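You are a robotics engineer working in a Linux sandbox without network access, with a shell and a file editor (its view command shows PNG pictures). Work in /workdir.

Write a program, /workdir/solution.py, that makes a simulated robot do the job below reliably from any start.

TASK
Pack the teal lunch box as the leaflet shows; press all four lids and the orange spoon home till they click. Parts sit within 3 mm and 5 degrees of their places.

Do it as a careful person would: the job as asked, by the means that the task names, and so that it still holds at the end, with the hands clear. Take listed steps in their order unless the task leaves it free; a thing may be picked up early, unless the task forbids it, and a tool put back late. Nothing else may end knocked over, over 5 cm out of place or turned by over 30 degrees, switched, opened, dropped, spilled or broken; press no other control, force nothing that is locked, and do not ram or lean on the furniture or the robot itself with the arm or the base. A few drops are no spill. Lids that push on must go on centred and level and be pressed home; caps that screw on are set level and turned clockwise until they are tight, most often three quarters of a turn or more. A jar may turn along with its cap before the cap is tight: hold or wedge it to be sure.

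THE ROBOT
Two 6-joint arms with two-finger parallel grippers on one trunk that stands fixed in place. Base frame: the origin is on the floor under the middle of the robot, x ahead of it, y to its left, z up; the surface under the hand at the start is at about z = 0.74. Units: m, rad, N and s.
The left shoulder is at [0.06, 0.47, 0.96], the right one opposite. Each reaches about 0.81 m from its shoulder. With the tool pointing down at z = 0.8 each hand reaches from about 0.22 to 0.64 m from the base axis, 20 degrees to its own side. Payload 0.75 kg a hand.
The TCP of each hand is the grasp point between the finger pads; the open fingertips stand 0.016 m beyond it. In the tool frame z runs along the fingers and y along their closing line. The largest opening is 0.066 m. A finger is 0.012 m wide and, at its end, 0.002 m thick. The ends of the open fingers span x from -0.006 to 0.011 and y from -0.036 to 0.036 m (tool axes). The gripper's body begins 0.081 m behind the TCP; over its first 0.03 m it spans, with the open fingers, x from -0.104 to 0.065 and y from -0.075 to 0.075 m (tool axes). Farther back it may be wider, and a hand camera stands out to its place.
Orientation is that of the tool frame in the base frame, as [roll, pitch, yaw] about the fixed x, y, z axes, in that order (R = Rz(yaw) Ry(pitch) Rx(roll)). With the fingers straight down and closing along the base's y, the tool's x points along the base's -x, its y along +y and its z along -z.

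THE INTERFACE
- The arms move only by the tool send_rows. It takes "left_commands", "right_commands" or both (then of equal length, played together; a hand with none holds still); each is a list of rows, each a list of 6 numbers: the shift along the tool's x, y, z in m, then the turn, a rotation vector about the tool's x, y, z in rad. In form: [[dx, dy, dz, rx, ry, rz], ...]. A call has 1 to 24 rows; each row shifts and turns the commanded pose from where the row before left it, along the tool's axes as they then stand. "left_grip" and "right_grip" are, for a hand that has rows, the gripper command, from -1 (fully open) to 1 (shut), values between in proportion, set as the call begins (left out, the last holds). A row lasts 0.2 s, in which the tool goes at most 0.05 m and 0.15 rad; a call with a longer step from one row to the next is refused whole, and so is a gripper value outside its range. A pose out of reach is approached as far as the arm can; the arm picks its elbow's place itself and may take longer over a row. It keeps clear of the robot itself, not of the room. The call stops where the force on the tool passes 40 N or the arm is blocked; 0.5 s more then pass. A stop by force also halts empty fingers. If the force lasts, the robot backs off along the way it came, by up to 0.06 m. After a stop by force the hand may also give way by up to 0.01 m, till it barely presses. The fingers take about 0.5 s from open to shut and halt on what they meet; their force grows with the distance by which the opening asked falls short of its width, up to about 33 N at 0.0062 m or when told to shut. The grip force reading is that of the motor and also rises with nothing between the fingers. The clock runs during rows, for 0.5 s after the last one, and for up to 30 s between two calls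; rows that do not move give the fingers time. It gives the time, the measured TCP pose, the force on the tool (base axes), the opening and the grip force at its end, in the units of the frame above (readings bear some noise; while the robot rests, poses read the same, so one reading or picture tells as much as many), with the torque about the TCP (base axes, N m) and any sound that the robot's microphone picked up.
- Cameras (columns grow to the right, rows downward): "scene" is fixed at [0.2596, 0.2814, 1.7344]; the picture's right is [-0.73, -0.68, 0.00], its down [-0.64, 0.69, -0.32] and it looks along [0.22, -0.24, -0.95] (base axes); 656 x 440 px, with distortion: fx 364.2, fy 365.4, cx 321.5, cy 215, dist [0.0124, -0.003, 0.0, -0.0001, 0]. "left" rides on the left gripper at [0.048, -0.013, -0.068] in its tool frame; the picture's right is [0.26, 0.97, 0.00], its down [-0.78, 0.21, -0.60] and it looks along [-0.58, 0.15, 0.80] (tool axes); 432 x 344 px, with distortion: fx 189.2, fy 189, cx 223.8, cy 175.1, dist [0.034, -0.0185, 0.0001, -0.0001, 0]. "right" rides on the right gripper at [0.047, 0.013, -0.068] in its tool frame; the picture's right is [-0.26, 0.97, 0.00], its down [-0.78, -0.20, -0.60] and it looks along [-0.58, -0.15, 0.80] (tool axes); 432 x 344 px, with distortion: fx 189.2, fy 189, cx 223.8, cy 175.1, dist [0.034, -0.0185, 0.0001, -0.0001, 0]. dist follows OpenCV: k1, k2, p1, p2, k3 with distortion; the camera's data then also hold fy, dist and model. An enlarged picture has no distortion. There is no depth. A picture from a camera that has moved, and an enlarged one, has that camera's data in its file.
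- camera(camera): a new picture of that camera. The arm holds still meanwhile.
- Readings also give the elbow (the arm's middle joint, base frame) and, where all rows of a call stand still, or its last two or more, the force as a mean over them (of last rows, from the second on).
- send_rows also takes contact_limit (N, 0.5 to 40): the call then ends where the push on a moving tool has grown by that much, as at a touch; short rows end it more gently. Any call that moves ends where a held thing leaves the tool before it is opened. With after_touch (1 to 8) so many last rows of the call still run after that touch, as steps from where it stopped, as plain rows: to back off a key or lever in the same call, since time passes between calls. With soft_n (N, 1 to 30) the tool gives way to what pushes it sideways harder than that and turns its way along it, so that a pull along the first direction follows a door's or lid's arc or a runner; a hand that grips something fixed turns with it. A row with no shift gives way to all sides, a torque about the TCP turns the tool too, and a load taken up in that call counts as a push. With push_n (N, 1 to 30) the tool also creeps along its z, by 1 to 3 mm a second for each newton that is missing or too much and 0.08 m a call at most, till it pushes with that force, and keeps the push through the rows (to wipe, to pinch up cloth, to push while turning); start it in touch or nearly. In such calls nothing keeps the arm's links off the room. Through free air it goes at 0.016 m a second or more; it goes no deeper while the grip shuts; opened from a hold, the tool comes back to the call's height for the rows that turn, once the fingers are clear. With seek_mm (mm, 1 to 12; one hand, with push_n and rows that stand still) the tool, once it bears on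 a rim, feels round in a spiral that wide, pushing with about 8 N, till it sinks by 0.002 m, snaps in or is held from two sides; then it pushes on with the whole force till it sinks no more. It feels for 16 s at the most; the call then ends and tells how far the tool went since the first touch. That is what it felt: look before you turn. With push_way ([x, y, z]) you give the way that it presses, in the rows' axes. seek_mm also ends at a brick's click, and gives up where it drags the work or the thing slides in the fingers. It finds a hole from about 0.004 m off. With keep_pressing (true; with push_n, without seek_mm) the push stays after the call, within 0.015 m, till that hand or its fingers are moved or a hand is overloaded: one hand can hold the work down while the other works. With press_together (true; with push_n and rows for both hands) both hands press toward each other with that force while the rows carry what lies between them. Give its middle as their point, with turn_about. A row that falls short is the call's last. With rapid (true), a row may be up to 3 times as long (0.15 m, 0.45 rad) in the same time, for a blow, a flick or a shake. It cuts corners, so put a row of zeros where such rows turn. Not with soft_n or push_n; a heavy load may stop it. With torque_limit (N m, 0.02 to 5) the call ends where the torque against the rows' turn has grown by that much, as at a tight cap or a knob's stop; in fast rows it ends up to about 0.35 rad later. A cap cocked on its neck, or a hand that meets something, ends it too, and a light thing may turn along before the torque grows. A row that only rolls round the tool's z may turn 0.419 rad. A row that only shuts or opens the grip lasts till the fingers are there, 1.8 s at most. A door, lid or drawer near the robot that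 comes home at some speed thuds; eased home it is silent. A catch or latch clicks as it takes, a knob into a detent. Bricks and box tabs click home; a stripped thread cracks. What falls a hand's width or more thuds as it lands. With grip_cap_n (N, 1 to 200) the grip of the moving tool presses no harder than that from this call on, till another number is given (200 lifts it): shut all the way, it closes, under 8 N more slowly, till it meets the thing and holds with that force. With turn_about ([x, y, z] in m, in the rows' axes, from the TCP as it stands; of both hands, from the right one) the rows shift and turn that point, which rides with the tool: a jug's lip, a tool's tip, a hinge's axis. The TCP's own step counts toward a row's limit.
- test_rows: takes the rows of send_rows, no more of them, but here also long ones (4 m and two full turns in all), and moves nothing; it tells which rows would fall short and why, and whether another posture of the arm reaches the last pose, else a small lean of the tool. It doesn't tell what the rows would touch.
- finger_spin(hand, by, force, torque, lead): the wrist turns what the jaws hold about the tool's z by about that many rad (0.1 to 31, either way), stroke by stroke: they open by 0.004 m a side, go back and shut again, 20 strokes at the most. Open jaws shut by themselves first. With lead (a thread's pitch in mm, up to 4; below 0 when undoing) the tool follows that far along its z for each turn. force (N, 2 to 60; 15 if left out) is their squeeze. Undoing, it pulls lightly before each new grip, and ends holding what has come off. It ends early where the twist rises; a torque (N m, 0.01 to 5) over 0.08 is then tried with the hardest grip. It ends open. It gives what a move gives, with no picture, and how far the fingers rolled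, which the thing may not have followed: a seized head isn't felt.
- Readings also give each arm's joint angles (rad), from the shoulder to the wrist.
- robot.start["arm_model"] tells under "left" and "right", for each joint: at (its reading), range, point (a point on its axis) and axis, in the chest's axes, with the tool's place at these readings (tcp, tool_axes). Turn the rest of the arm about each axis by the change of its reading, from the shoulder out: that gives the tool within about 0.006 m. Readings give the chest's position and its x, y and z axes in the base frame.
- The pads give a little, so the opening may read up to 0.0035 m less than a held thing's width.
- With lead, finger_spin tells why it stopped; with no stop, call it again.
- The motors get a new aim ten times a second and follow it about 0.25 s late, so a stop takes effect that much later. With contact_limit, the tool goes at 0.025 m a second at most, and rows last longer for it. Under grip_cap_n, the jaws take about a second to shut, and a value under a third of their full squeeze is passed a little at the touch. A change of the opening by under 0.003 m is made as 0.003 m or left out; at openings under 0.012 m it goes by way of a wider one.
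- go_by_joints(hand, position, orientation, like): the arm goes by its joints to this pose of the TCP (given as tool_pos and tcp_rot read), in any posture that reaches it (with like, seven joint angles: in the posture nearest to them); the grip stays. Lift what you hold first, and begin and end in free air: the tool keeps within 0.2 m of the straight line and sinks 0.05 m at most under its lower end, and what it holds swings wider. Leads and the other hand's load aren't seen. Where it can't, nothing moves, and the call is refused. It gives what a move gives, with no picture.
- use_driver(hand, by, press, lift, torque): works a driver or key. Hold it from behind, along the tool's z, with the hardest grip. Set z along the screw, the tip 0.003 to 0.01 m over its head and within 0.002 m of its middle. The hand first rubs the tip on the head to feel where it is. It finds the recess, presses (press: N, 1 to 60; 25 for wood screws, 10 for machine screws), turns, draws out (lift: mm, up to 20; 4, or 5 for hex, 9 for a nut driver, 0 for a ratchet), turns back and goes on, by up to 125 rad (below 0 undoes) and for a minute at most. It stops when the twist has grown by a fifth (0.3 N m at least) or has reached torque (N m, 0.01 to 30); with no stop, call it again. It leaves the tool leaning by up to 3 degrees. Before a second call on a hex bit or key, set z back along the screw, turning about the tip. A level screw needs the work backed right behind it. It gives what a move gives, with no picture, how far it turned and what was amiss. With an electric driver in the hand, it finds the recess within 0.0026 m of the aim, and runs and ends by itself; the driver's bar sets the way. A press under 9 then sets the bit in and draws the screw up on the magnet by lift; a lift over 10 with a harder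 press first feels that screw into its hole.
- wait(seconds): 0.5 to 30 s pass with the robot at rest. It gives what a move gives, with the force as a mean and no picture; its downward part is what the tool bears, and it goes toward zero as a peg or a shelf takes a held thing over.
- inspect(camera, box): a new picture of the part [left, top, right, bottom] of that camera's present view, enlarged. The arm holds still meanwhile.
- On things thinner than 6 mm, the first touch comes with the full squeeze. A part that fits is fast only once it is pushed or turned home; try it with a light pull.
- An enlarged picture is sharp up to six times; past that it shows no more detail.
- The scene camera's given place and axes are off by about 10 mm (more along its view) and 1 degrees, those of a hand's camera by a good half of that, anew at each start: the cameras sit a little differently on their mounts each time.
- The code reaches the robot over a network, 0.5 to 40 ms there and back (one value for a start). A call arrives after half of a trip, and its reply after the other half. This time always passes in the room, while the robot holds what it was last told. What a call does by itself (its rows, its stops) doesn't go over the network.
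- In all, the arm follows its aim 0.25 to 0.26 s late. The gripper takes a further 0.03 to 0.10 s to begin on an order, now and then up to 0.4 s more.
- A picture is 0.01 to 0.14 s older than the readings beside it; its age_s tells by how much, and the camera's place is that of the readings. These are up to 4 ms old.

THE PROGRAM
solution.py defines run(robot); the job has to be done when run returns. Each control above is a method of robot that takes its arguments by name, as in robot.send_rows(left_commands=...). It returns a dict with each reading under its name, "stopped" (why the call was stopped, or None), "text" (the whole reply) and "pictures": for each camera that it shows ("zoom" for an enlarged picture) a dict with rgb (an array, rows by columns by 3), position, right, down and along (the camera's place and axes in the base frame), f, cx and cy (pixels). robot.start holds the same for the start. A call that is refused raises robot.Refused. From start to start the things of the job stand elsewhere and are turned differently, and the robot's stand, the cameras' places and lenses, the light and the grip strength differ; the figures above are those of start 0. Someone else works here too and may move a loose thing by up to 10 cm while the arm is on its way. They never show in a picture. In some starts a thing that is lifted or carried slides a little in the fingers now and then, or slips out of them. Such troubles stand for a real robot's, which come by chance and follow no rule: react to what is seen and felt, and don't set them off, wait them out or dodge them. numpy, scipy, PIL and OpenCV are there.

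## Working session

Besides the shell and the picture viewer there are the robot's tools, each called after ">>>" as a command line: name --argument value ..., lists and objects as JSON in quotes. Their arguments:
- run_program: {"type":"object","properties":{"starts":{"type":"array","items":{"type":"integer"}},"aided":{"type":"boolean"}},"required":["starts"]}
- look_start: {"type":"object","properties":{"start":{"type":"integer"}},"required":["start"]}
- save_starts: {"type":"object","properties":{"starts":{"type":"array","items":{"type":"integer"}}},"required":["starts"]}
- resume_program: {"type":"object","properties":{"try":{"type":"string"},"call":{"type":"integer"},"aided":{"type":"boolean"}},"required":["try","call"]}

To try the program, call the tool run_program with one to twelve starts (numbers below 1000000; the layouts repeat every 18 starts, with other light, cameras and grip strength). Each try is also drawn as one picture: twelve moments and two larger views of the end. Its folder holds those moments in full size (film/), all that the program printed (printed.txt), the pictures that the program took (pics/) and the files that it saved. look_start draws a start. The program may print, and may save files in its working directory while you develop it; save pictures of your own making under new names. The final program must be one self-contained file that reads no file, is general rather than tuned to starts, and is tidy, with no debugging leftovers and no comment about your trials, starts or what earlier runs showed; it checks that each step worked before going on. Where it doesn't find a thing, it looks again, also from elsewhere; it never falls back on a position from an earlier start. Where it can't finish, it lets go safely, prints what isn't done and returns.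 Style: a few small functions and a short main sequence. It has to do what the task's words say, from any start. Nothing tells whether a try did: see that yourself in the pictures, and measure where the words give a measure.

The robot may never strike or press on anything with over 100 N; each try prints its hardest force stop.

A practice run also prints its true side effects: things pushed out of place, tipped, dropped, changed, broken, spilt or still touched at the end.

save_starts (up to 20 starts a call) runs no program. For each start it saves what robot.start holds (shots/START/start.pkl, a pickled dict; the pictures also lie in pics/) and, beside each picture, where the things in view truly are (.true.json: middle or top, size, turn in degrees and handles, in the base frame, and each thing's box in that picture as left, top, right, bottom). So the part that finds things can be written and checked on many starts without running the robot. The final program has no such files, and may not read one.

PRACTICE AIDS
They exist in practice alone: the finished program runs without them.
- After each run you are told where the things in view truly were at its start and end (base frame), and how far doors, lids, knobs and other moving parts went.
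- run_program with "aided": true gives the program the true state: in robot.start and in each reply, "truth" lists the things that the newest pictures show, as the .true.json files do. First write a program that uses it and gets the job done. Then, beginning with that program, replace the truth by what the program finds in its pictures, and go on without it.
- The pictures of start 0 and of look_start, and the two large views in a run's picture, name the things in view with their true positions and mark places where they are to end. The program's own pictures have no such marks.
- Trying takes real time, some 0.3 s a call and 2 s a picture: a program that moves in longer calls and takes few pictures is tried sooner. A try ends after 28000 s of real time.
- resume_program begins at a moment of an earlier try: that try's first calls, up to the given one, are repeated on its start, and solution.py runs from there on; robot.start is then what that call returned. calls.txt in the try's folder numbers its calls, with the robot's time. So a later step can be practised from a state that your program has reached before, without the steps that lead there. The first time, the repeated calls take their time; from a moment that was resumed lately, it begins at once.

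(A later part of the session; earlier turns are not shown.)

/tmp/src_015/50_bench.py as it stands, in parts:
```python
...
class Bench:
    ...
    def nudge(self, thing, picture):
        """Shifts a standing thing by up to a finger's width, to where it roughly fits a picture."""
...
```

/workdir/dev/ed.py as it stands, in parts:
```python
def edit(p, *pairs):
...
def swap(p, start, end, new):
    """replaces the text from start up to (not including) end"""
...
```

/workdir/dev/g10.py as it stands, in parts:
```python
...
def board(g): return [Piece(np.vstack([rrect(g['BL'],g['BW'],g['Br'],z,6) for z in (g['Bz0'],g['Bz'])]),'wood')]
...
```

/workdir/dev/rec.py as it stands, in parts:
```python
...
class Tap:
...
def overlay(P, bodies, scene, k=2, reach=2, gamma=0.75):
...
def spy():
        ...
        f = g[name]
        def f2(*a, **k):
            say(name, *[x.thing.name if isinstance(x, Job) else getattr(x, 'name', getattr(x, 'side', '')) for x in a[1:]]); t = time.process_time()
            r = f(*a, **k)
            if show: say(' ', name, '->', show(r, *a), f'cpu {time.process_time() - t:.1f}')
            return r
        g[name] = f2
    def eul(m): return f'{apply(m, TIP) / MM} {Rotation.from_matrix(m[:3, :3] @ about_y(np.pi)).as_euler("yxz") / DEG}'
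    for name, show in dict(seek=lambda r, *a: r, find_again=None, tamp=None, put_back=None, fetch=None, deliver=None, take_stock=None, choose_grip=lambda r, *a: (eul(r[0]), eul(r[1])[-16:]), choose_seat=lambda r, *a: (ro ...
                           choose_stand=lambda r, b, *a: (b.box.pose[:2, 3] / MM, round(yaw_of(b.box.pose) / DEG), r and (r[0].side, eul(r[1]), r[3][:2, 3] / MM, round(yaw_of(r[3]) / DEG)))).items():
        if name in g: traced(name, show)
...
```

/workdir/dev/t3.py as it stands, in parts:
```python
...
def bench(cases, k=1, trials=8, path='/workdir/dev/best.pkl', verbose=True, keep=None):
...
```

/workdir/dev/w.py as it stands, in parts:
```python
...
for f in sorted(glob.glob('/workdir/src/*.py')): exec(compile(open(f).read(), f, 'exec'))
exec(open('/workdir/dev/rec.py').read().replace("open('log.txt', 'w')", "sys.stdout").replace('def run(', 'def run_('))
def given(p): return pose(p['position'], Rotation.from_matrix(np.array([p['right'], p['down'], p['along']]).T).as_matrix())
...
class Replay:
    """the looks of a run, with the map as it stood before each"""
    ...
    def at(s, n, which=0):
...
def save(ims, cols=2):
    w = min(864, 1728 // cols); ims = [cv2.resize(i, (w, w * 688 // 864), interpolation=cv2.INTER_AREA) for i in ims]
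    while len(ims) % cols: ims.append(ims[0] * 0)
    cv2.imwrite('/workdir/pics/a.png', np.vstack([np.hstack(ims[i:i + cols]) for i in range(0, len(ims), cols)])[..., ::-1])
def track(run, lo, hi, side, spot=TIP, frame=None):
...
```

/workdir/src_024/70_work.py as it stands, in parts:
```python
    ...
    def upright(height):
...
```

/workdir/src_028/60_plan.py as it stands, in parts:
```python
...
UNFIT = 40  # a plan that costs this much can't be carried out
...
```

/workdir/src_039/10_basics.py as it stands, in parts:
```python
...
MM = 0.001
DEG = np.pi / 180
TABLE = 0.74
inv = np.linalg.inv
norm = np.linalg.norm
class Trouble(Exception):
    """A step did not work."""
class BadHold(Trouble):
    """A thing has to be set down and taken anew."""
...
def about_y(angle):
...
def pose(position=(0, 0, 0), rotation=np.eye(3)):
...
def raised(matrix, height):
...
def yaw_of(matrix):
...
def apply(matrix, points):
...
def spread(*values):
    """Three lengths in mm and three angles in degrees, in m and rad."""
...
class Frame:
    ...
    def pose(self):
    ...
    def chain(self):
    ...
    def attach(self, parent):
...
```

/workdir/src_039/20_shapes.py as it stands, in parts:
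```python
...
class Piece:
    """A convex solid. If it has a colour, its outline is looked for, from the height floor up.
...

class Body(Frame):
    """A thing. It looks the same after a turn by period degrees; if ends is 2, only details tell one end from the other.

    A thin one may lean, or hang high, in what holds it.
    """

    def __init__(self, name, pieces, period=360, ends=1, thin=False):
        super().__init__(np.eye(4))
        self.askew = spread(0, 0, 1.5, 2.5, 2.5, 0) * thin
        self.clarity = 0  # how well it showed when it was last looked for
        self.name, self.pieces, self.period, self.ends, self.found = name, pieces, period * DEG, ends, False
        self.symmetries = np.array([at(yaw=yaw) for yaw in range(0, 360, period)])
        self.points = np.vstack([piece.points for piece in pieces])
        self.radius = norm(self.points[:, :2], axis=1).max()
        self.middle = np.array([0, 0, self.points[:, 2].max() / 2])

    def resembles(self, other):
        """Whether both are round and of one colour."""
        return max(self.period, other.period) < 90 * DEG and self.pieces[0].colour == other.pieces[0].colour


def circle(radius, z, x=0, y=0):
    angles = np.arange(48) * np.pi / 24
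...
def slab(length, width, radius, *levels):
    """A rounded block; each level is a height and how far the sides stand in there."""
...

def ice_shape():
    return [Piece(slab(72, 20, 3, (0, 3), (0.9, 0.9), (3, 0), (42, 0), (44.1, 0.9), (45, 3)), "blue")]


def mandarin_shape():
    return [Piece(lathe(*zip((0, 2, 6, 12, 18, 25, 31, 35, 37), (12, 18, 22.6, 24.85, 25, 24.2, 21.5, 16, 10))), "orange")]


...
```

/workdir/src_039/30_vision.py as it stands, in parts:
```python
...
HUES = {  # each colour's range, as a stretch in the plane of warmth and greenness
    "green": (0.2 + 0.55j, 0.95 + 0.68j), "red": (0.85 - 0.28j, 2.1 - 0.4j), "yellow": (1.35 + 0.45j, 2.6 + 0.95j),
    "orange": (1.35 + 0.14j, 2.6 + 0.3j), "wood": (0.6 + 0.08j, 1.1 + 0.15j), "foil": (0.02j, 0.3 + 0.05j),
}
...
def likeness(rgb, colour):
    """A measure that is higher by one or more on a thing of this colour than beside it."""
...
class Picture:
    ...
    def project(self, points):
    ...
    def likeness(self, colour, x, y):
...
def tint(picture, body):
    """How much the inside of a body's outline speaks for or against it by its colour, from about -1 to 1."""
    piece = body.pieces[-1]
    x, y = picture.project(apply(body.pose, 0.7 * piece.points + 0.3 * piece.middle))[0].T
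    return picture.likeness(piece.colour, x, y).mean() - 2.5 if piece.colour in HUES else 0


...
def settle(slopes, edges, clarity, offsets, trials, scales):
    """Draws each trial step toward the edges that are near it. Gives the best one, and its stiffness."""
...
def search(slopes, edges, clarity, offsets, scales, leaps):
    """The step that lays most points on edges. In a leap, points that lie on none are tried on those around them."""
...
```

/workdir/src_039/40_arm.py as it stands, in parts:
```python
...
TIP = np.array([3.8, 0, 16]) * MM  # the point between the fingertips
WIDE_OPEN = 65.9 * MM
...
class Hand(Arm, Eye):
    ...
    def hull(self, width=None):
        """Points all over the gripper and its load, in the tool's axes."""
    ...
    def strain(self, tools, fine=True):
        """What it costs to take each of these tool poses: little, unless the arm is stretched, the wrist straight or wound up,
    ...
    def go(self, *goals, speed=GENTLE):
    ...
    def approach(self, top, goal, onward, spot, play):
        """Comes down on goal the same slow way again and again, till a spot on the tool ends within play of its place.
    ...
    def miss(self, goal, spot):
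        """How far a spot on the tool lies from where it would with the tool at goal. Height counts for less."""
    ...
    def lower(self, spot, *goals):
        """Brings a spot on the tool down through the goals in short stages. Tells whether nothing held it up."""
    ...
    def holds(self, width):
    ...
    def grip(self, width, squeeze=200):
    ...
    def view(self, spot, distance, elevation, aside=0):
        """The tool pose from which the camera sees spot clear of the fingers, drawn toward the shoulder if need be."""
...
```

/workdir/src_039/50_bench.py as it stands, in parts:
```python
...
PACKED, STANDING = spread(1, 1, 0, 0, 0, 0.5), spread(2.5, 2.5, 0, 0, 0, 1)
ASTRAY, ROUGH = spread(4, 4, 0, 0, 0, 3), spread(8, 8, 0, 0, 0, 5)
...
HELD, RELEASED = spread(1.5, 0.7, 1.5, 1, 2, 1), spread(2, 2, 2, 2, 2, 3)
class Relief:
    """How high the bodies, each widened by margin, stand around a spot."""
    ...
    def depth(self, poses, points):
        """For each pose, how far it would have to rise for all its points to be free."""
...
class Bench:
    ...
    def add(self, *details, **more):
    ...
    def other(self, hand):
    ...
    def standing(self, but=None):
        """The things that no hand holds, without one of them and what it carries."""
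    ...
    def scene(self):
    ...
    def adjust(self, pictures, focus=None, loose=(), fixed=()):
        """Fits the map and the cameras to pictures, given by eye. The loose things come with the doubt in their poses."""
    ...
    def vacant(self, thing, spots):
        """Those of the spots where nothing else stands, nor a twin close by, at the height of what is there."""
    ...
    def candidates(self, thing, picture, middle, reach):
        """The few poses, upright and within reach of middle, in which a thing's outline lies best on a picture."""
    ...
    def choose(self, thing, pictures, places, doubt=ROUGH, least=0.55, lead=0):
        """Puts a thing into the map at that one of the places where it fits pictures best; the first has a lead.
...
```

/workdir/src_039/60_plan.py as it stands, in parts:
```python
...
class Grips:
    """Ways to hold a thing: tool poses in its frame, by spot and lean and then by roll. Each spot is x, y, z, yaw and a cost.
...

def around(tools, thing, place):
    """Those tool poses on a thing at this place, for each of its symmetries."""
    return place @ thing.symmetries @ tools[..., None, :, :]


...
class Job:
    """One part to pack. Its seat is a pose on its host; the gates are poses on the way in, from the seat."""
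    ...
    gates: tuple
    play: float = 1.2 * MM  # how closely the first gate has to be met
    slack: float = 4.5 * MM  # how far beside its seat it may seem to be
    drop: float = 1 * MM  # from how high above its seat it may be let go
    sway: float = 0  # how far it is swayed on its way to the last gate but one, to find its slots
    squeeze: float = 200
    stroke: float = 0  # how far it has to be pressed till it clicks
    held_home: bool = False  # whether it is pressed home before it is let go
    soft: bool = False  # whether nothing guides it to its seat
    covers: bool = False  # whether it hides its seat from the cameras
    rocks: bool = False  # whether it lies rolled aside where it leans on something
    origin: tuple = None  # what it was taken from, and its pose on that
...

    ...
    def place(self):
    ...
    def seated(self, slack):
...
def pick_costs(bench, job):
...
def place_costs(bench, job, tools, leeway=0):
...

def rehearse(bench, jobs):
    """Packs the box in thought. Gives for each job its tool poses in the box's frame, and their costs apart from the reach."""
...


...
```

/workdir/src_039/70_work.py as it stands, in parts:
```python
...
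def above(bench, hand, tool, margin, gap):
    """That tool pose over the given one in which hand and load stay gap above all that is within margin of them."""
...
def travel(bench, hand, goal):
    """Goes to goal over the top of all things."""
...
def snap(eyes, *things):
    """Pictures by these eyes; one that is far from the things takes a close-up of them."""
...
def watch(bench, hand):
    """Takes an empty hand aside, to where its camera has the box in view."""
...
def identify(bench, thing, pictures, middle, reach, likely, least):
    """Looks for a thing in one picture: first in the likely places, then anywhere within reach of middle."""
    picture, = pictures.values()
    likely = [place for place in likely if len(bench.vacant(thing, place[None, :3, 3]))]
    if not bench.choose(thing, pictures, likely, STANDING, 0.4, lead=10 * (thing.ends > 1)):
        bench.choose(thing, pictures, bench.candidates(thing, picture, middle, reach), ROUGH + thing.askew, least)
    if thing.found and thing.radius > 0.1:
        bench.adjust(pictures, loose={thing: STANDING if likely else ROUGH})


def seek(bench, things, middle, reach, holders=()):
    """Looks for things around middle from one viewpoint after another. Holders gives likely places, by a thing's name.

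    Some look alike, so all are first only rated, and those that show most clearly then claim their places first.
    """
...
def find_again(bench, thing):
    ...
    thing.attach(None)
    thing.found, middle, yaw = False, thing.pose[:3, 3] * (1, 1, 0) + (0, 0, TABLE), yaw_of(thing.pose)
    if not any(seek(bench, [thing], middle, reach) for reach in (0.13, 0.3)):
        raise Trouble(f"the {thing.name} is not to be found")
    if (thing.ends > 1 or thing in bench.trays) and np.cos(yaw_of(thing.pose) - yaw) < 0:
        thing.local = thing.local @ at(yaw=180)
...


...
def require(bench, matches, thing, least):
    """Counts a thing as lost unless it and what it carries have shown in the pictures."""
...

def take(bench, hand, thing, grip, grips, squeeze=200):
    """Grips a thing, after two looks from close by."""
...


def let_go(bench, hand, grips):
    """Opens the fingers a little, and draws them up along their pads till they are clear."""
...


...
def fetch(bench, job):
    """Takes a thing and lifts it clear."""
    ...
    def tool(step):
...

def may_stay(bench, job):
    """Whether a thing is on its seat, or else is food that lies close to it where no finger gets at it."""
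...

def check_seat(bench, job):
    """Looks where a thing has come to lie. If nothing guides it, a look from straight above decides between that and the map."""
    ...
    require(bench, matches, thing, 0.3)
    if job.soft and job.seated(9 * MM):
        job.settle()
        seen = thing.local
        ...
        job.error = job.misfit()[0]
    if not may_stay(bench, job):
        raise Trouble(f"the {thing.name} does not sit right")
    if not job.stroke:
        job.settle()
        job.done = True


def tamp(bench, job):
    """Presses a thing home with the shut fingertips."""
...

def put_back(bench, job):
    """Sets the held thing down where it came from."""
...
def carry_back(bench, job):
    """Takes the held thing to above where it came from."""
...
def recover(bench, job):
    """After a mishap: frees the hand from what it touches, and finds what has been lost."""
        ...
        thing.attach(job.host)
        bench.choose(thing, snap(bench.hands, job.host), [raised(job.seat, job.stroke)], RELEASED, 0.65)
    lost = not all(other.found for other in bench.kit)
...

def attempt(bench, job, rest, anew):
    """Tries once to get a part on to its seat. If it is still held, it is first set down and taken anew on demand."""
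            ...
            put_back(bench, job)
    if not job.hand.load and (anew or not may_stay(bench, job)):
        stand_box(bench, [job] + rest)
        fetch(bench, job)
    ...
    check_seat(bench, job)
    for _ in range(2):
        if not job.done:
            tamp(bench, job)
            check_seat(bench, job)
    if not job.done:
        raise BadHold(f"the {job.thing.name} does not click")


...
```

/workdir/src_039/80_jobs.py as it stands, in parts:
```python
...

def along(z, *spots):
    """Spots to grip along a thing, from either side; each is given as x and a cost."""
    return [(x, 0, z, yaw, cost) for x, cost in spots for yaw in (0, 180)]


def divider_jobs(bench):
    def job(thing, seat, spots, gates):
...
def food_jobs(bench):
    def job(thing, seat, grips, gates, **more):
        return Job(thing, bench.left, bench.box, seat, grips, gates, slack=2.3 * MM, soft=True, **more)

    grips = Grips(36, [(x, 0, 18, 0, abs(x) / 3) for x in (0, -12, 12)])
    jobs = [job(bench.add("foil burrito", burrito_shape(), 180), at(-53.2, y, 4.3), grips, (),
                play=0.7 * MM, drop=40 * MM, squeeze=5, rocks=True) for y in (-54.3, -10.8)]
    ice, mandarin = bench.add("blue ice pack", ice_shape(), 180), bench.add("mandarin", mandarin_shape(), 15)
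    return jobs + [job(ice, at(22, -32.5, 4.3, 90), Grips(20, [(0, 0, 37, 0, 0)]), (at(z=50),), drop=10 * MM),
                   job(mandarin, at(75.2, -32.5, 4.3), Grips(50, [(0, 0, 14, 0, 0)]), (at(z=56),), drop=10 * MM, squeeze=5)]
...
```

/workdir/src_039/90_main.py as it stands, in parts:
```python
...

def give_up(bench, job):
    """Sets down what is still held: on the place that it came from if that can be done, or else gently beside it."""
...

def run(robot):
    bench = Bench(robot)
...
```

```bash
cd /workdir && cp -r src src_040 && ./p <<'EOF'
import re, glob, numpy as np
np.set_printoptions(precision=1, suppress=True, linewidth=200)
seat = {'foil burrito': [(-53.2,-54.3),(-53.2,-10.8)], 'blue ice pack': [(22,-32.5)], 'mandarin': [(75.2,-32.5)]}
for name in seat:
    rows = []
    for f in sorted(glob.glob('/workdir/runs/03[789]_*/log.txt')):
        for l in open(f):
            m = re.search(rf'END {name} \[([^\]]*)\] (done)? true \[([^\]]*)\].*map-true \[([^\]]*)\]', l)
            if m:
                v = lambda s: np.array([float(x) for x in s.split()])
                t = v(m[3])[:2]; e = min((t - s for s in seat[name]), key=np.linalg.norm)
                rows.append([v(m[1])[0], np.linalg.norm(e), *e, *v(m[4])[:2], bool(m[2])])
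    r = np.array(rows); r = r[r[:,1] < 12]
    print(name, len(r), 'true err pct', np.percentile(r[:,1], [50,90,97,100]), 'gauge', np.percentile(r[:,0], [50,90,97,100]), 'map-true mean', r[:,4:6].mean(0), 'sd', r[:,4:6].std(0), 'true mean', r[:,2:4].mean(0), r[:,2:4].std(0))
    print(r[(r[:,0] > 2.2) | (r[:,1] > 2.4)])
EOF
./p <<'EOF'
from w import *
R = Replay('039_start138'); b = R.at(R.S[-1][0], -1)[0]
print(b.left.limits, b.left.shoulder, b.left.length, b.left.upper, b.left.fore, b.left.bend, len(b.left.hull(0)))
print([ (e[0], e[2]) for e in R.S if e[0] > 640][:30])
EOF
cat dev/smoke.py | head -30; cat dev/ed.py
```

```text
foil burrito 68 true err pct [1.1 1.9 2.1 3.9] gauge [0.9 1.3 1.5 3.4] map-true mean [0.  0.2] sd [0.4 0.6] true mean [ 0.4 -0.2] [0.7 1.1]
[[ 3.4  3.9  0.6  3.8 -0.2 -0.5  1. ]
 [ 1.5  2.7  0.6 -2.7 -0.4  1.2  1. ]]
blue ice pack 33 true err pct [1.  1.6 1.9 2. ] gauge [0.8 1.2 1.7 1.8] map-true mean [0.  0.1] sd [0.5 0.5] true mean [ 0.1 -0.1] [0.7 0.8]
[]
mandarin 33 true err pct [0.9 1.8 2.2 3.3] gauge [0.9 1.5 1.6 2. ] map-true mean [0.4 0. ] sd [0.6 0.5] true mean [-0.1 -0.4] [1.  0.7]
[[ 1.6  3.3 -3.  -1.3  1.8  0.3  1. ]]
[[-3.05 -1.82  0.03 -3.05 -1.83 -3.05]
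 [ 3.05  1.22  3.11  3.05  2.2   3.05]] [0.06 0.47 0.96] 0.1997563265581343 0.3058518105226778 0.3000108331377386 0.19603439299045278 1406
[(650, ['left']), (651, ['scene']), (652, ['scene']), (653, ['scene']), (657, ['left']), (660, ['left']), (663, ['left']), (666, ['left']), (669, ['left']), (673, ['left']), (676, ['left']), (679, ['left']), (682, ['left']), (687, ['left']), (688, ['scene']), (689, ['scene']), (690, ['scene']), (694, ['left']), (697, ['left']), (700, ['left']), (703, ['left']), (706, ['left']), (710, ['left']), (713, ['left']), (716, ['left']), (719, ['left']), (724, ['left']), (725, ['scene']), (726, ['scene']), (727, ['scene'])]
# replays recorded replies (by kind of call) to solution.py, to catch crashes early
import pickle, os, sys, runpy
run = sys.argv[1]; L = pickle.load(open(f'/workdir/runs/{run}/log.pkl', 'rb')); N = int(sys.argv[2]) if len(sys.argv) > 2 else 30
d = '/tmp/smoke_start' + run.split('start')[-1]; os.makedirs(d, exist_ok=True); os.chdir(d)
class Done(Exception): pass
class R:
    start = L[0][2]; Refused = ValueError; i = 0
    def __getattr__(s, name):
        def f(**kw):
            side = kw.get('camera') or ('left' if 'left_commands' in kw else 'right')
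            for k in range(s.i + 1, min(N, len(L))):
                if L[k][0] == name and (L[k][1].get('camera') == side or side + '_commands' in L[k][1]): s.i = k; return L[k][2]
            raise Done
        return f
try: runpy.run_path('/workdir/solution.py')['run'](R())
except Done: print('done')
if os.path.exists('log.txt'): print(''.join(l[:160].rstrip() + '\n' for l in open('log.txt').readlines()[-5:]))
def edit(p, *pairs):
    p = p if p[0] == '/' else '/workdir/' + p; s = open(p).read()
    for a, b in zip(pairs[::2], pairs[1::2]):
        assert s.count(a) == 1, (p, s.count(a), a)
        s = s.replace(a, b)
    open(p, 'w').write(s)
def swap(p, start, end, new):
    """replaces the text from start up to (not including) end"""
    p = p if p[0] == '/' else '/workdir/' + p; s = open(p).read(); assert s.count(start) == 1, (p, s.count(start), start)
    i = s.index(start); j = s.index(end, i + 1) if end else len(s)
    open(p, 'w').write(s[:i] + new + s[j:])
```

```bash
cd /workdir && ./p <<'EOF'
from ed import *
swap('src/20_shapes.py', 'class Body(Frame):', '    def resembles', '''class Body(Frame):
    """A thing. It looks the same after a turn by period degrees; if ends is 2, only details tell one end from the other.

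    A thin one may lean, or hang high, in what holds it. Fallen are its shapes when it is one and two quarter turns from upright.
    """

    def __init__(self, name, pieces, period=360, ends=1, thin=False, fallen=()):
        super().__init__(np.eye(4))
        self.askew = spread(0, 0, 1.5, 2.5, 2.5, 0) * thin
        self.clarity = 0  # how well it showed when it was last looked for
        self.name, self.shapes, self.period, self.ends, self.found = name, [pieces, *fallen], period * DEG, ends, False
        self.symmetries = np.array([at(yaw=yaw) for yaw in range(0, 360, period)])
        self.lie(0)

    def lie(self, tipped):
        """Takes the shape that it has when it is so many quarter turns from upright."""
        self.tipped, self.pieces = tipped, self.shapes[tipped]
        self.points = np.vstack([piece.points for piece in self.pieces])
        self.radius = norm(self.points[:, :2], axis=1).max()
        self.middle = np.array([0, 0, self.points[:, 2].max() / 2])

''')
swap('src/20_shapes.py', 'def ice_shape():', 'def mandarin_shape', '''def ice_shape(length, width, height):
    levels = (0, 3), (0.9, 0.9), (3, 0), (height - 3, 0), (height - 0.9, 0.9), (height, 3)
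    return [Piece(slab(length, width, 3, *levels), "blue")]


''')
edit('src/80_jobs.py', '''    ice, mandarin = bench.add("blue ice pack", ice_shape(), 180), bench.add("mandarin", mandarin_shape(), 15)
''', '''    ice = bench.add("blue ice pack", ice_shape(72, 20, 45), 180, fallen=(ice_shape(45, 20, 72), ice_shape(72, 45, 20)))
    mandarin = bench.add("mandarin", mandarin_shape(), 15)
''')
EOF
./p <<'EOF'
from w import *
def rate(b, P, middle, reach):
    ice = next(t for t in b.kit if 'ice' in t.name); ice.found = False; ice.attach(None); out = []
    for k in range(3):
        ice.lie(k); t = time.time(); b.choose(ice, P, b.candidates(ice, list(P.values())[0], middle, reach), ROUGH, np.inf); out.append(ice.clarity)
    return np.array(out)
R = Replay('039_start138')
for n in (657, 660, 663, 666, 673, 676, 679, 682):
    b, jobs, P, f, l = R.at(n, -1); b.adjust(P); print('flat', n, rate(b, P, np.array([.32, .22, TABLE]), .13))
print([ (x['centre'], x['yaw'], x['tilt']) for e in R.L[660:665] for x in e[2].get('truth') or [] if 'ice' in x['name']][:1])
for d in sorted(glob.glob('/workdir/runs/039_*/log.pkl')):
    R = Replay(d.split('/')[-2])
    S = [e for e in R.S if e[1] is None and e[2] == ['left'] and 'board' in e[-1]['names'] and 'tray' not in e[-1]['names']]
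    e = S[-1]; b, jobs, P, f, l = R.at(e[0], -1); b.adjust(P); print('up', d.split('/')[-2], e[0], rate(b, P, b.trays[0].pose[:3, 3], .18))
EOF
```

```text
flat 657 [0.5  0.58 0.68]
flat 660 [0.45 0.41 0.89]
flat 663 [0.41 0.4  0.54]
flat 666 [0.52 0.46 0.58]
flat 673 [0.35 0.55 0.64]
flat 676 [0.42 0.45 0.85]
flat 679 [0.42 0.42 0.5 ]
flat 682 [0.46 0.47 0.85]
[([0.32, 0.2, 0.759], -4.0, 79)]
up 039_start136 23 [0.82 0.45 0.47]
up 039_start137 19 [0.54 0.67 0.74]
up 039_start138 19 [0.79 0.44 0.75]
up 039_start139 25 [0.76 0.4  0.44]
up 039_start140 19 [0.9  0.67 0.74]
up 039_start141 25 [0.87 0.62 0.71]
up 039_start142 25 [0.9  0.54 0.53]
up 039_start143 19 [0.85 0.58 0.73]
up 039_start144 19 [0.84 0.44 0.53]
up 039_start145 17 [0.77 0.68 0.74]
up 039_start146 19 [0.62 0.43 0.72]
up 039_start147 25 [0.9  0.47 0.43]
```

```bash
cd /workdir && ./p <<'EOF'
from w import *
ims = []
def rate(b, P, middle, reach):
    ice = next(t for t in b.kit if 'ice' in t.name); ice.attach(None); out = []
    for k in (0, 2):
        ice.found = False
        ice.lie(k); b.choose(ice, P, b.candidates(ice, list(P.values())[0], middle, reach), ROUGH, 0)
        p = list(P.values())[0]; im = overlay(p, [ice], b.scene(), 3); u = (p.project(apply(ice.pose, ice.middle))[0] * 3).astype(int)
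        im = cv2.copyMakeBorder(im, 200, 200, 200, 200, 0)[u[1]+60:u[1]+340, u[0]+30:u[0]+370].copy(); cv2.putText(im, f'{k} {ice.clarity:.2f}', (5, 25), 0, .8, (255,255,0), 2); ims.append(im)
R = Replay('039_start138')
for n in (657, 660, 663, 666):
    b, jobs, P, f, l = R.at(n, -1); b.adjust(P); rate(b, P, np.array([.32, .22, TABLE]), .13)
for d in ('039_start137', '039_start146', '039_start138', '039_start145'):
    R = Replay(d)
    S = [e for e in R.S if e[1] is None and e[2] == ['left'] and 'board' in e[-1]['names'] and 'tray' not in e[-1]['names']]
    e = S[-1]; b, jobs, P, f, l = R.at(e[0], -1); b.adjust(P); rate(b, P, b.trays[0].pose[:3, 3], .18)
cv2.imwrite('/workdir/pics/a.png', np.vstack([np.hstack(ims[i:i+4]) for i in range(0, 16, 4)])[..., ::-1])
EOF
```

```text
(no output)
```

View /workdir/pics/a.png

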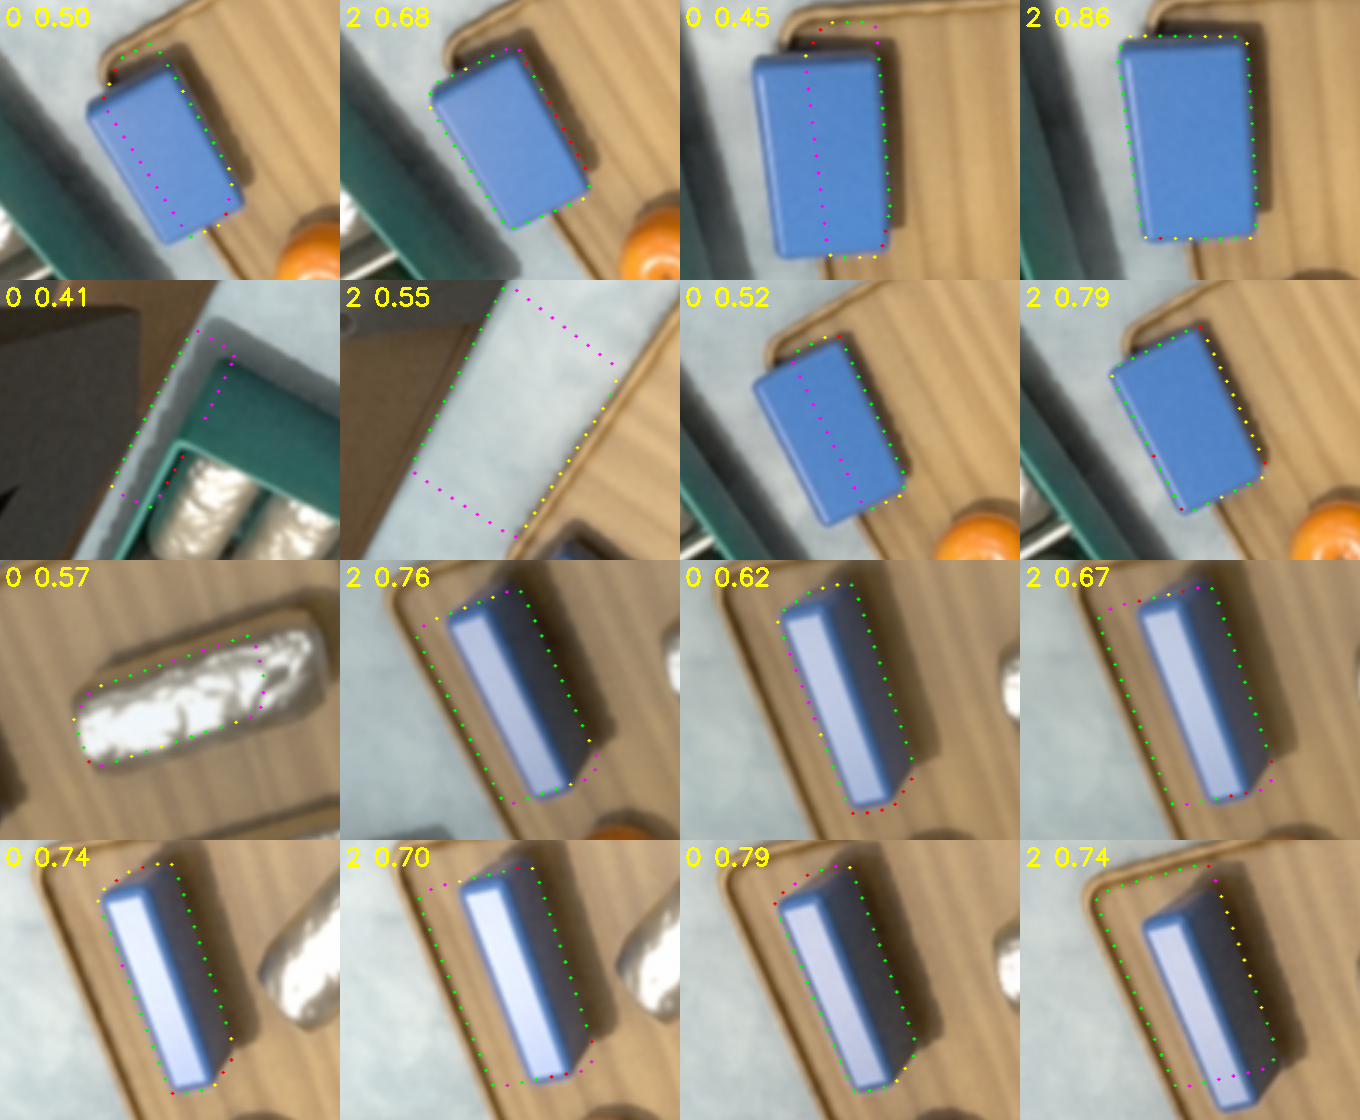

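```bash
cd /workdir && ./p <<'EOF'
from ed import *
edit('src/20_shapes.py', '''        self.askew = spread(0, 0, 1.5, 2.5, 2.5, 0) * thin
        self.clarity = 0  # how well it showed when it was last looked for
''', '''        self.thin, self.lost = thin, False
        self.clarity = 0  # how well it showed when it was last looked for
''', '''        self.tipped, self.pieces = tipped, self.shapes[tipped]
''', '''        self.tipped, self.pieces = tipped, self.shapes[tipped]
        self.askew = spread(0, 0, 1.5, 2.5, 2.5, 0) * (self.thin + tipped)
''')
edit('src/30_vision.py', '''    return picture.likeness(piece.colour, x, y).mean() - 2.5 if piece.colour in HUES else 0
''', '''    if piece.colour == "blue":
        return picture.likeness("blue", x, y).mean() / 2
    return picture.likeness(piece.colour, x, y).mean() - 2.5 if piece.colour in HUES else 0
''')
edit('src/60_plan.py', '''    soft: bool = False  # whether nothing guides it to its seat
''', '''    soft: bool = False  # whether nothing guides it to its seat
    stray: float = 0  # from how far beside its seat it is pushed there, rather than taken again
''', '''def rehearse(bench, jobs):''', '''def choose_turn(bench, job):
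    """For a thing that has tipped over: the job of setting it on the board a quarter turn on, and its new frame in its old one.

    It is taken by a corner with a leaning tool, which then leans over to the other side.
    """
    board, (length, width, height) = bench.trays[0], np.ptp(job.thing.points, axis=0) / MM
    change = at(length / 2, 0, height / 2, tilt=-90) @ at(yaw=90 * (height < width))
    spots = along(height - 16, (16 - length / 2, 0)) + along(height - 11, (14 - length / 2, 1))
    turning = replace(job, host=board, grips=Grips(width, spots, (-55, -45, -35, 35, 45, 55)))
    places = board.pose @ [at(x, y, 4, yaw) for x, y, yaw in product((-40, 0, 40), (0, 50), range(0, 360, 30))]
    heights = Relief(bench.standing(but=job.thing), board.pose[:3, 3], 55 * MM).at(places[:, :3, 3])
    tools = places[:, None] @ inv(change) @ turning.grips.held[:, 0]
    costs = pick_costs(bench, turning)[0].min((1, 2)) + place_costs(bench, turning, tools)[0] + job.hand.strain(tools)
    turning.seat = inv(board.pose) @ places[(costs.min(1) + (heights - TABLE) / MM).argmin()] @ inv(change)
    return turning, change


def choose_push(bench, job):
    """The shift that does most to bring a thing on to its seat, and the two tool poses between which shut fingers make it."""
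    hand, thing, (length, width, height) = job.hand, job.thing, job.thing.points.max(0) / MM
    error = min(inv(thing.pose) @ job.place @ thing.symmetries, key=lambda error: abs(yaw_of(error)))
    edges = [(at(length, yaw=90), 1), (at(0, -width), 1), (at(0.6 * length, -width), 0.7), (at(-0.6 * length, -width), 0.7)]
    edges = [(turned @ edge, worth) for turned in thing.symmetries for edge, worth in edges]  # each with its y inward
    edge, _ = max(edges, key=lambda entry: entry[1] * (inv(entry[0]) @ error @ entry[0])[1, 3])
    way, distance = (thing.pose @ edge)[:3, 1], (inv(edge) @ error @ edge)[1, 3]
    spots = [(0, y, height - 16, yaw, -y / 4) for y in range(-8, 9) for yaw in (0, 90, 180, 270)]
    pokes, hull = Grips(0, spots, rolls=((0, 0), (12, 0.5), (-12, 0.5), (23, 1), (-23, 1))), hand.hull(0)
    tools = thing.pose @ edge @ pokes.tools
    rises = Relief(bench.standing(), thing.pose[:3, 3], 0.7 * MM).depth(tools, hull).clip(0)
    tools[..., 2, 3] += rises
    costs = pokes.costs + rises / MM + hand.strain(tools, fine=False)
    if costs.min() >= UNFIT:
        raise Trouble(f"no finger gets at the {thing.name}")
    start = tools.reshape(-1, 4, 4)[costs.argmin()]
    run = np.array([pose(step * way) @ start for step in np.arange(60) * 0.25 * MM])
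    touch = run[(Relief([thing], thing.pose[:3, 3], 0).depth(run, hull) > 0).argmax()]
    return pose(distance * way), start, pose(distance * way) @ touch


def rehearse(bench, jobs):''', '''def around(tools, thing, place):''', '''def along(z, *spots):
    """Spots to grip along a thing, from either side; each is given as x and a cost."""
    return [(x, 0, z, yaw, cost) for x, cost in spots for yaw in (0, 180)]


def around(tools, thing, place):''')
edit('src/80_jobs.py', '''def along(z, *spots):
    """Spots to grip along a thing, from either side; each is given as x and a cost."""
    return [(x, 0, z, yaw, cost) for x, cost in spots for yaw in (0, 180)]


''', '', '''    def job(thing, seat, grips, gates, **more):
        return Job(thing, bench.left, bench.box, seat, grips, gates, slack=2.3 * MM, soft=True, **more)
''', '''    def job(thing, seat, grips, gates, stray=12 * MM, **more):
        return Job(thing, bench.left, bench.box, seat, grips, gates, slack=2.3 * MM, soft=True, stray=stray, **more)
''', '''play=0.7 * MM, drop=40 * MM, squeeze=5, rocks=True)''', '''stray=50 * MM, play=0.7 * MM, drop=40 * MM, squeeze=5, rocks=True)''')
edit('src/70_work.py', '''    """Looks for a thing in one picture: first in the likely places, then anywhere within reach of middle."""
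    picture, = pictures.values()
    likely = [place for place in likely if len(bench.vacant(thing, place[None, :3, 3]))]
    if not bench.choose(thing, pictures, likely, STANDING, 0.4, lead=10 * (thing.ends > 1)):
        bench.choose(thing, pictures, bench.candidates(thing, picture, middle, reach), ROUGH + thing.askew, least)
''', '''    """Looks for a thing in one picture: first in the likely places, then anywhere within reach of middle.

    One that has been lost may lie on any of its faces.
    """
    def clarity(tipped, least=np.inf):
        thing.lie(tipped)
        bench.choose(thing, pictures, bench.candidates(thing, *pictures.values(), middle, reach), ROUGH + thing.askew, least)
        return thing.clarity

    likely = [place for place in likely if len(bench.vacant(thing, place[None, :3, 3]))]
    if not bench.choose(thing, pictures, likely, STANDING, 0.4, lead=10 * (thing.ends > 1)):
        clarity(max(range(len(thing.shapes)), key=clarity) if thing.lost and thing.shapes[1:] else 0, least)
''', '''    thing.found, middle, yaw = False, thing.pose[:3, 3] * (1, 1, 0) + (0, 0, TABLE), yaw_of(thing.pose)
    if not any(seek(bench, [thing], middle, reach) for reach in (0.13, 0.3)):
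        raise Trouble(f"the {thing.name} is not to be found")
''', '''    thing.found, thing.lost, middle, yaw = False, True, np.r_[thing.pose[:2, 3], TABLE], yaw_of(thing.pose)
    if any(seek(bench, [thing], middle, reach) for reach in (0.13, 0.3)) and thing.shapes[1:]:
        travel(bench, bench.left, bench.left.view(thing.pose[:3, 3], 0.25, 88))  # on which face it lies shows best from above
        pictures, thing.found = {bench.left: bench.left.picture()}, False
        bench.adjust(pictures)
        identify(bench, thing, pictures, thing.pose[:3, 3], 0.04, (), 0.45)
    if not thing.found:
        raise Trouble(f"the {thing.name} is not to be found")
''')
swap('src/70_work.py', 'def take(bench, hand, thing, grip', 'def let_go', '''def reach_for(bench, hand, thing, grip, opening, play):
    """Brings the fingers to a pose on a thing, after two looks from close by."""
    watch(bench, bench.other(hand))
    hand.grip(WIDE_OPEN)
    travel(bench, hand, above(bench, hand, thing.pose @ grip, 25 * MM, 25 * MM))
    for first in (True, False):
        pictures = snap([hand], thing)
        require(bench, bench.adjust(pictures, thing), thing, 0.4)
        if thing.ends > 1 and thing is not bench.box:  # the box's ends are best told apart from overhead
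            if bench.choose(thing, pictures, [thing.local, thing.local @ at(yaw=180)], PACKED, lead=10) > 1:
                raise Trouble(f"the {thing.name} lies the other way round")
        gate = above(bench, hand, raised(thing.pose @ grip, 10 * MM), 7 * MM, 6 * MM)
        if first or hand.miss(gate, TIP) > play:
            hand.approach(raised(gate, 12 * MM), gate, thing.pose @ grip, TIP, play)
    hand.grip(opening)
    if not hand.lower(TIP, thing.pose @ grip) or hand.miss(thing.pose @ grip, TIP) > 4 * MM:
        raise Trouble(f"the fingers did not get down to the {thing.name}")


def take(bench, hand, thing, grip, grips, squeeze=200):
    reach_for(bench, hand, thing, grip, grips.loose if bench.box in thing.chain()[1:] else grips.wide, 2 * MM)
    hand.grip(0, squeeze)
    if not hand.holds(grips.width):
        thing.found = False
        raise Trouble(f"the fingers did not close on the {thing.name} as they should")


''')
swap('src/70_work.py', 'def may_stay(', 'def check_seat', '')
edit('src/70_work.py', '''    if job.soft and job.seated(9 * MM):
''', '''    if job.soft and job.seated(job.stray):
''', '''    if not may_stay(bench, job):
        raise Trouble(f"the {thing.name} does not sit right")
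    if not job.stroke:
        job.settle()
        job.done = True
''', '''    if not job.seated(job.stray or job.slack):
        raise Trouble(f"the {thing.name} does not sit right")
    if not job.stroke:
        job.settle()
        job.done = job.seated(job.slack)
''', '''def put_back(bench, job):''', '''def nudge(bench, job):
    """Pushes food that lies beside its seat toward it, with the shut fingertips."""
    hand, thing, box = job.hand, job.thing, bench.box
    shift, start, goal = choose_push(bench, job)
    pushed, start, goal = inv(box.pose) @ [shift @ thing.pose, start, goal]
    reach_for(bench, hand, box, start, 0, 1 * MM)
    hand.lower(TIP, *box.pose @ [(start + goal) / 2, goal, goal])
    thing.local = pushed
    hand.shift(raised(box.pose @ start, 14 * MM), TIP)
    hand.go(above(bench, hand, hand.tool.pose, 35 * MM, 20 * MM))


def put_back(bench, job):''', '''[raised(job.seat, job.stroke)], RELEASED, 0.65)''', '''[raised(job.seat, job.stroke)], ASTRAY if job.soft else RELEASED, 0.65)''',
'''def attempt(bench, job, rest, anew):''', '''def set_down(bench, job):
    """After a mishap, sets down what is still held: on the place that it came from if that can be done, or else beside it."""
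    hand = job.hand
    with suppress(Trouble):
        recover(bench, job)
        if hand.load:
            put_back(bench, job)
    if hand.load:
        carry_back(bench, job)
        clearance = -Relief(bench.standing(), hand.tool.pose[:3, 3], 0).depth(hand.tool.pose, hand.hull())
        hand.lower(TIP, raised(hand.tool.pose, -clearance))
        job.thing.attach(None)
        job.thing.found = False
        let_go(bench, hand, job.grips)


def turn_over(bench, job):
    """Takes a thing that has tipped over, and sets it on the board a quarter turn nearer to upright."""
    thing, (turning, change) = job.thing, choose_turn(bench, job)
    fetch(bench, turning)
    thing.local, turning.origin = thing.local @ change, (turning.host, turning.seat @ change)
    thing.lie(thing.tipped - 1)
    try:
        put_back(bench, turning)
    except Trouble:
        set_down(bench, turning)
        raise


def attempt(bench, job, rest, anew):''', '''    if not job.hand.load and (anew or not may_stay(bench, job)):
''', '''    while job.thing.tipped:
        turn_over(bench, job)
    if not job.hand.load and (anew and not job.soft or not job.seated(job.stray or job.slack)):
''', '''    for _ in range(2):
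        if not job.done:
            tamp(bench, job)
            check_seat(bench, job)
    if not job.done:
        raise BadHold(f"the {job.thing.name} does not click")
''', '''    for help_home in [nudge] * 4 if job.soft else [tamp] * 2:
        if not job.done:
            help_home(bench, job)
            check_seat(bench, job)
    if not job.done:
        raise BadHold(f"the {job.thing.name} does not go home")
''')
swap('src/90_main.py', 'def give_up(', 'def run(', '')
edit('src/90_main.py', 'give_up(bench, job)', 'set_down(bench, job)')
edit('dev/rec.py', "tamp=None, put_back=None,", "tamp=None, nudge=None, turn_over=None, set_down=None, choose_turn=lambda r, b, job: (job.thing.tipped, (r[0].seat @ r[1])[:2, 3] / MM, round(yaw_of(r[0].place @ r[1]) / DEG)), choose_push=lambda r, b, job: (r[0][:3, 3] @ b.box.pose[:3, :3] / MM, eul(inv(b.box.pose) @ r[1]), apply(inv(b.box.pose) @ r[2], TIP) / MM), put_back=None,")
EOF
cat src/90_main.py; awk 'length > 132 {print FILENAME": "FNR}' src/*.py
./p <<'EOF'
from w import *
# planning checks on logged states
for d in sorted(glob.glob('/workdir/runs/039_*/log.pkl')):
    R = Replay(d.split('/')[-2]); e = [x for x in R.S if x[1] == 'blue ice pack'][0]
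    b, jobs, P, f, l = R.at(e[0], -1); out = []
    for job, (dx, dy) in ((jobs[10], (-4, 0)), (jobs[10], (4, 0)), (jobs[10], (0, 3)), (jobs[10], (0, -4)), (jobs[9], (0, -3.5)), (jobs[9], (-4.5, 0))):
        keep = job.thing.local; job.thing.local = at(dx, dy) @ job.seat; t = time.time()
        try:
            s, a, g = choose_push(b, job); B = inv(b.box.pose)
            out.append(f"z{apply(B @ a, TIP)[2] / MM:.0f} run{norm((g - a)[:3, 3]) / MM - np.hypot(dx, dy):.1f} {Rotation.from_matrix(a[:3, :3] @ about_y(np.pi)).as_euler('yxz')[:2].__mul__(1 / DEG).round().astype(int)} s{b.left.strain(a, fine=False):.0f}")
        except Trouble as x: out.append('none')
        job.thing.local = keep
    print(d.split('/')[-2][-3:], round(yaw_of(b.box.pose) / DEG), ' | '.join(out), f'{time.time() - t:.1f}s')
EOF
```

```text
# ---------------------------------------------------------------- the whole job

def run(robot):
    bench = Bench(robot)
    jobs = list_jobs(bench)
    try:
        survey(bench, jobs)
        for number, job in enumerate(jobs):
            pack(bench, job, jobs[number + 1:])
    except Trouble as trouble:
        print(f"Giving up: {trouble}.")
    for job in jobs:
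        if job.hand.load is job.thing:
            with suppress(Trouble):
                set_down(bench, job)
    for hand in bench.hands:
        with suppress(Trouble):
            watch(bench, hand)
    undone = [job.thing.name for job in jobs if not job.done or job.error > 3 * MM]
    print("Not done: " + ", ".join(undone) if undone else "The lunch box is packed and closed.")
136 -176 z39 run2.0 [-12  12] s0 | z28 run9.0 [ 0 23] s0 | z37 run1.5 [  0 -23] s0 | z30 run1.3 [0 0] s0 | z25 run5.2 [  0 -23] s0 | z38 run2.0 [ 0 12] s0 0.2s
137 -2 z26 run9.0 [10 23] s7 | z39 run1.3 [-12   0] s0 | z39 run4.0 [0 0] s0 | z34 run1.7 [-12   0] s0 | z38 run1.2 [-12 -23] s0 | z39 run1.2 [-12 -12] s0 0.2s
138 -88 z25 run8.5 [ 10 -23] s0 | z31 run9.0 [-12  23] s3 | z39 run1.5 [-12  12] s0 | z31 run1.2 [10  0] s0 | z25 run6.0 [10 23] s8 | z25 run8.5 [-12  23] s1 0.2s
139 -87 z25 run8.5 [ 10 -23] s0 | z39 run1.2 [-12   0] s0 | z39 run3.7 [0 0] s0 | z31 run1.2 [0 0] s0 | z25 run5.3 [ 0 23] s0 | z25 run8.5 [ 10 -23] s0 0.2s
140 -175 z39 run1.2 [-12  23] s0 | z28 run7.7 [ 0 23] s0 | z37 run1.7 [  0 -23] s0 | z33 run1.5 [-12   0] s0 | z25 run5.5 [  0 -23] s0 | z39 run1.2 [-12  23] s0 0.2s
141 -171 z39 run1.7 [-12  23] s0 | z28 run8.8 [ 0 23] s0 | z38 run0.8 [-12 -23] s0 | z32 run1.3 [-12   0] s0 | z25 run5.2 [  0 -23] s0 | z38 run1.8 [ 0 12] s0 0.2s
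142 -90 z26 run8.8 [ 10 -23] s0 | z28 run9.3 [  0 -23] s0 | z39 run4.0 [0 0] s0 | z32 run1.8 [0 0] s0 | z25 run6.3 [10 23] s0 | z25 run8.8 [ 10 -23] s0 0.2s
143 1 z26 run8.8 [10 23] s7 | z32 run8.8 [-12 -23] s1 | z39 run1.5 [-12  12] s0 | z32 run1.5 [-12   0] s0 | z41 run4.7 [-12   0] s0 | z25 run8.8 [10 23] s7 0.2s
144 -87 z28 run8.5 [-12  23] s1 | z38 run2.0 [0 0] s0 | z39 run3.8 [0 0] s0 | z31 run1.2 [10  0] s0 | z25 run5.3 [ 0 23] s2 | z26 run7.5 [-12  23] s1 0.2s
145 -95 z25 run7.7 [  0 -23] s1 | z31 run8.8 [-12  23] s4 | z38 run1.3 [ 0 12] s0 | z30 run1.2 [0 0] s0 | z25 run5.5 [ 0 23] s0 | z25 run8.5 [ 10 -23] s0 0.2s
146 -93 z25 run7.8 [  0 -23] s1 | z39 run1.3 [-12 -12] s0 | z39 run1.2 [-12  12] s0 | z31 run1.3 [-12   0] s0 | z25 run5.3 [ 0 23] s0 | z25 run8.7 [ 10 -23] s0 0.2s
147 -85 z25 run8.0 [  0 -23] s2 | z28 run9.0 [  0 -23] s2 | z38 run1.2 [ 0 12] s0 | z30 run1.2 [0 0] s0 | z25 run5.5 [ 0 23] s0 | z25 run8.7 [ 10 -23] s0 0.2s
```

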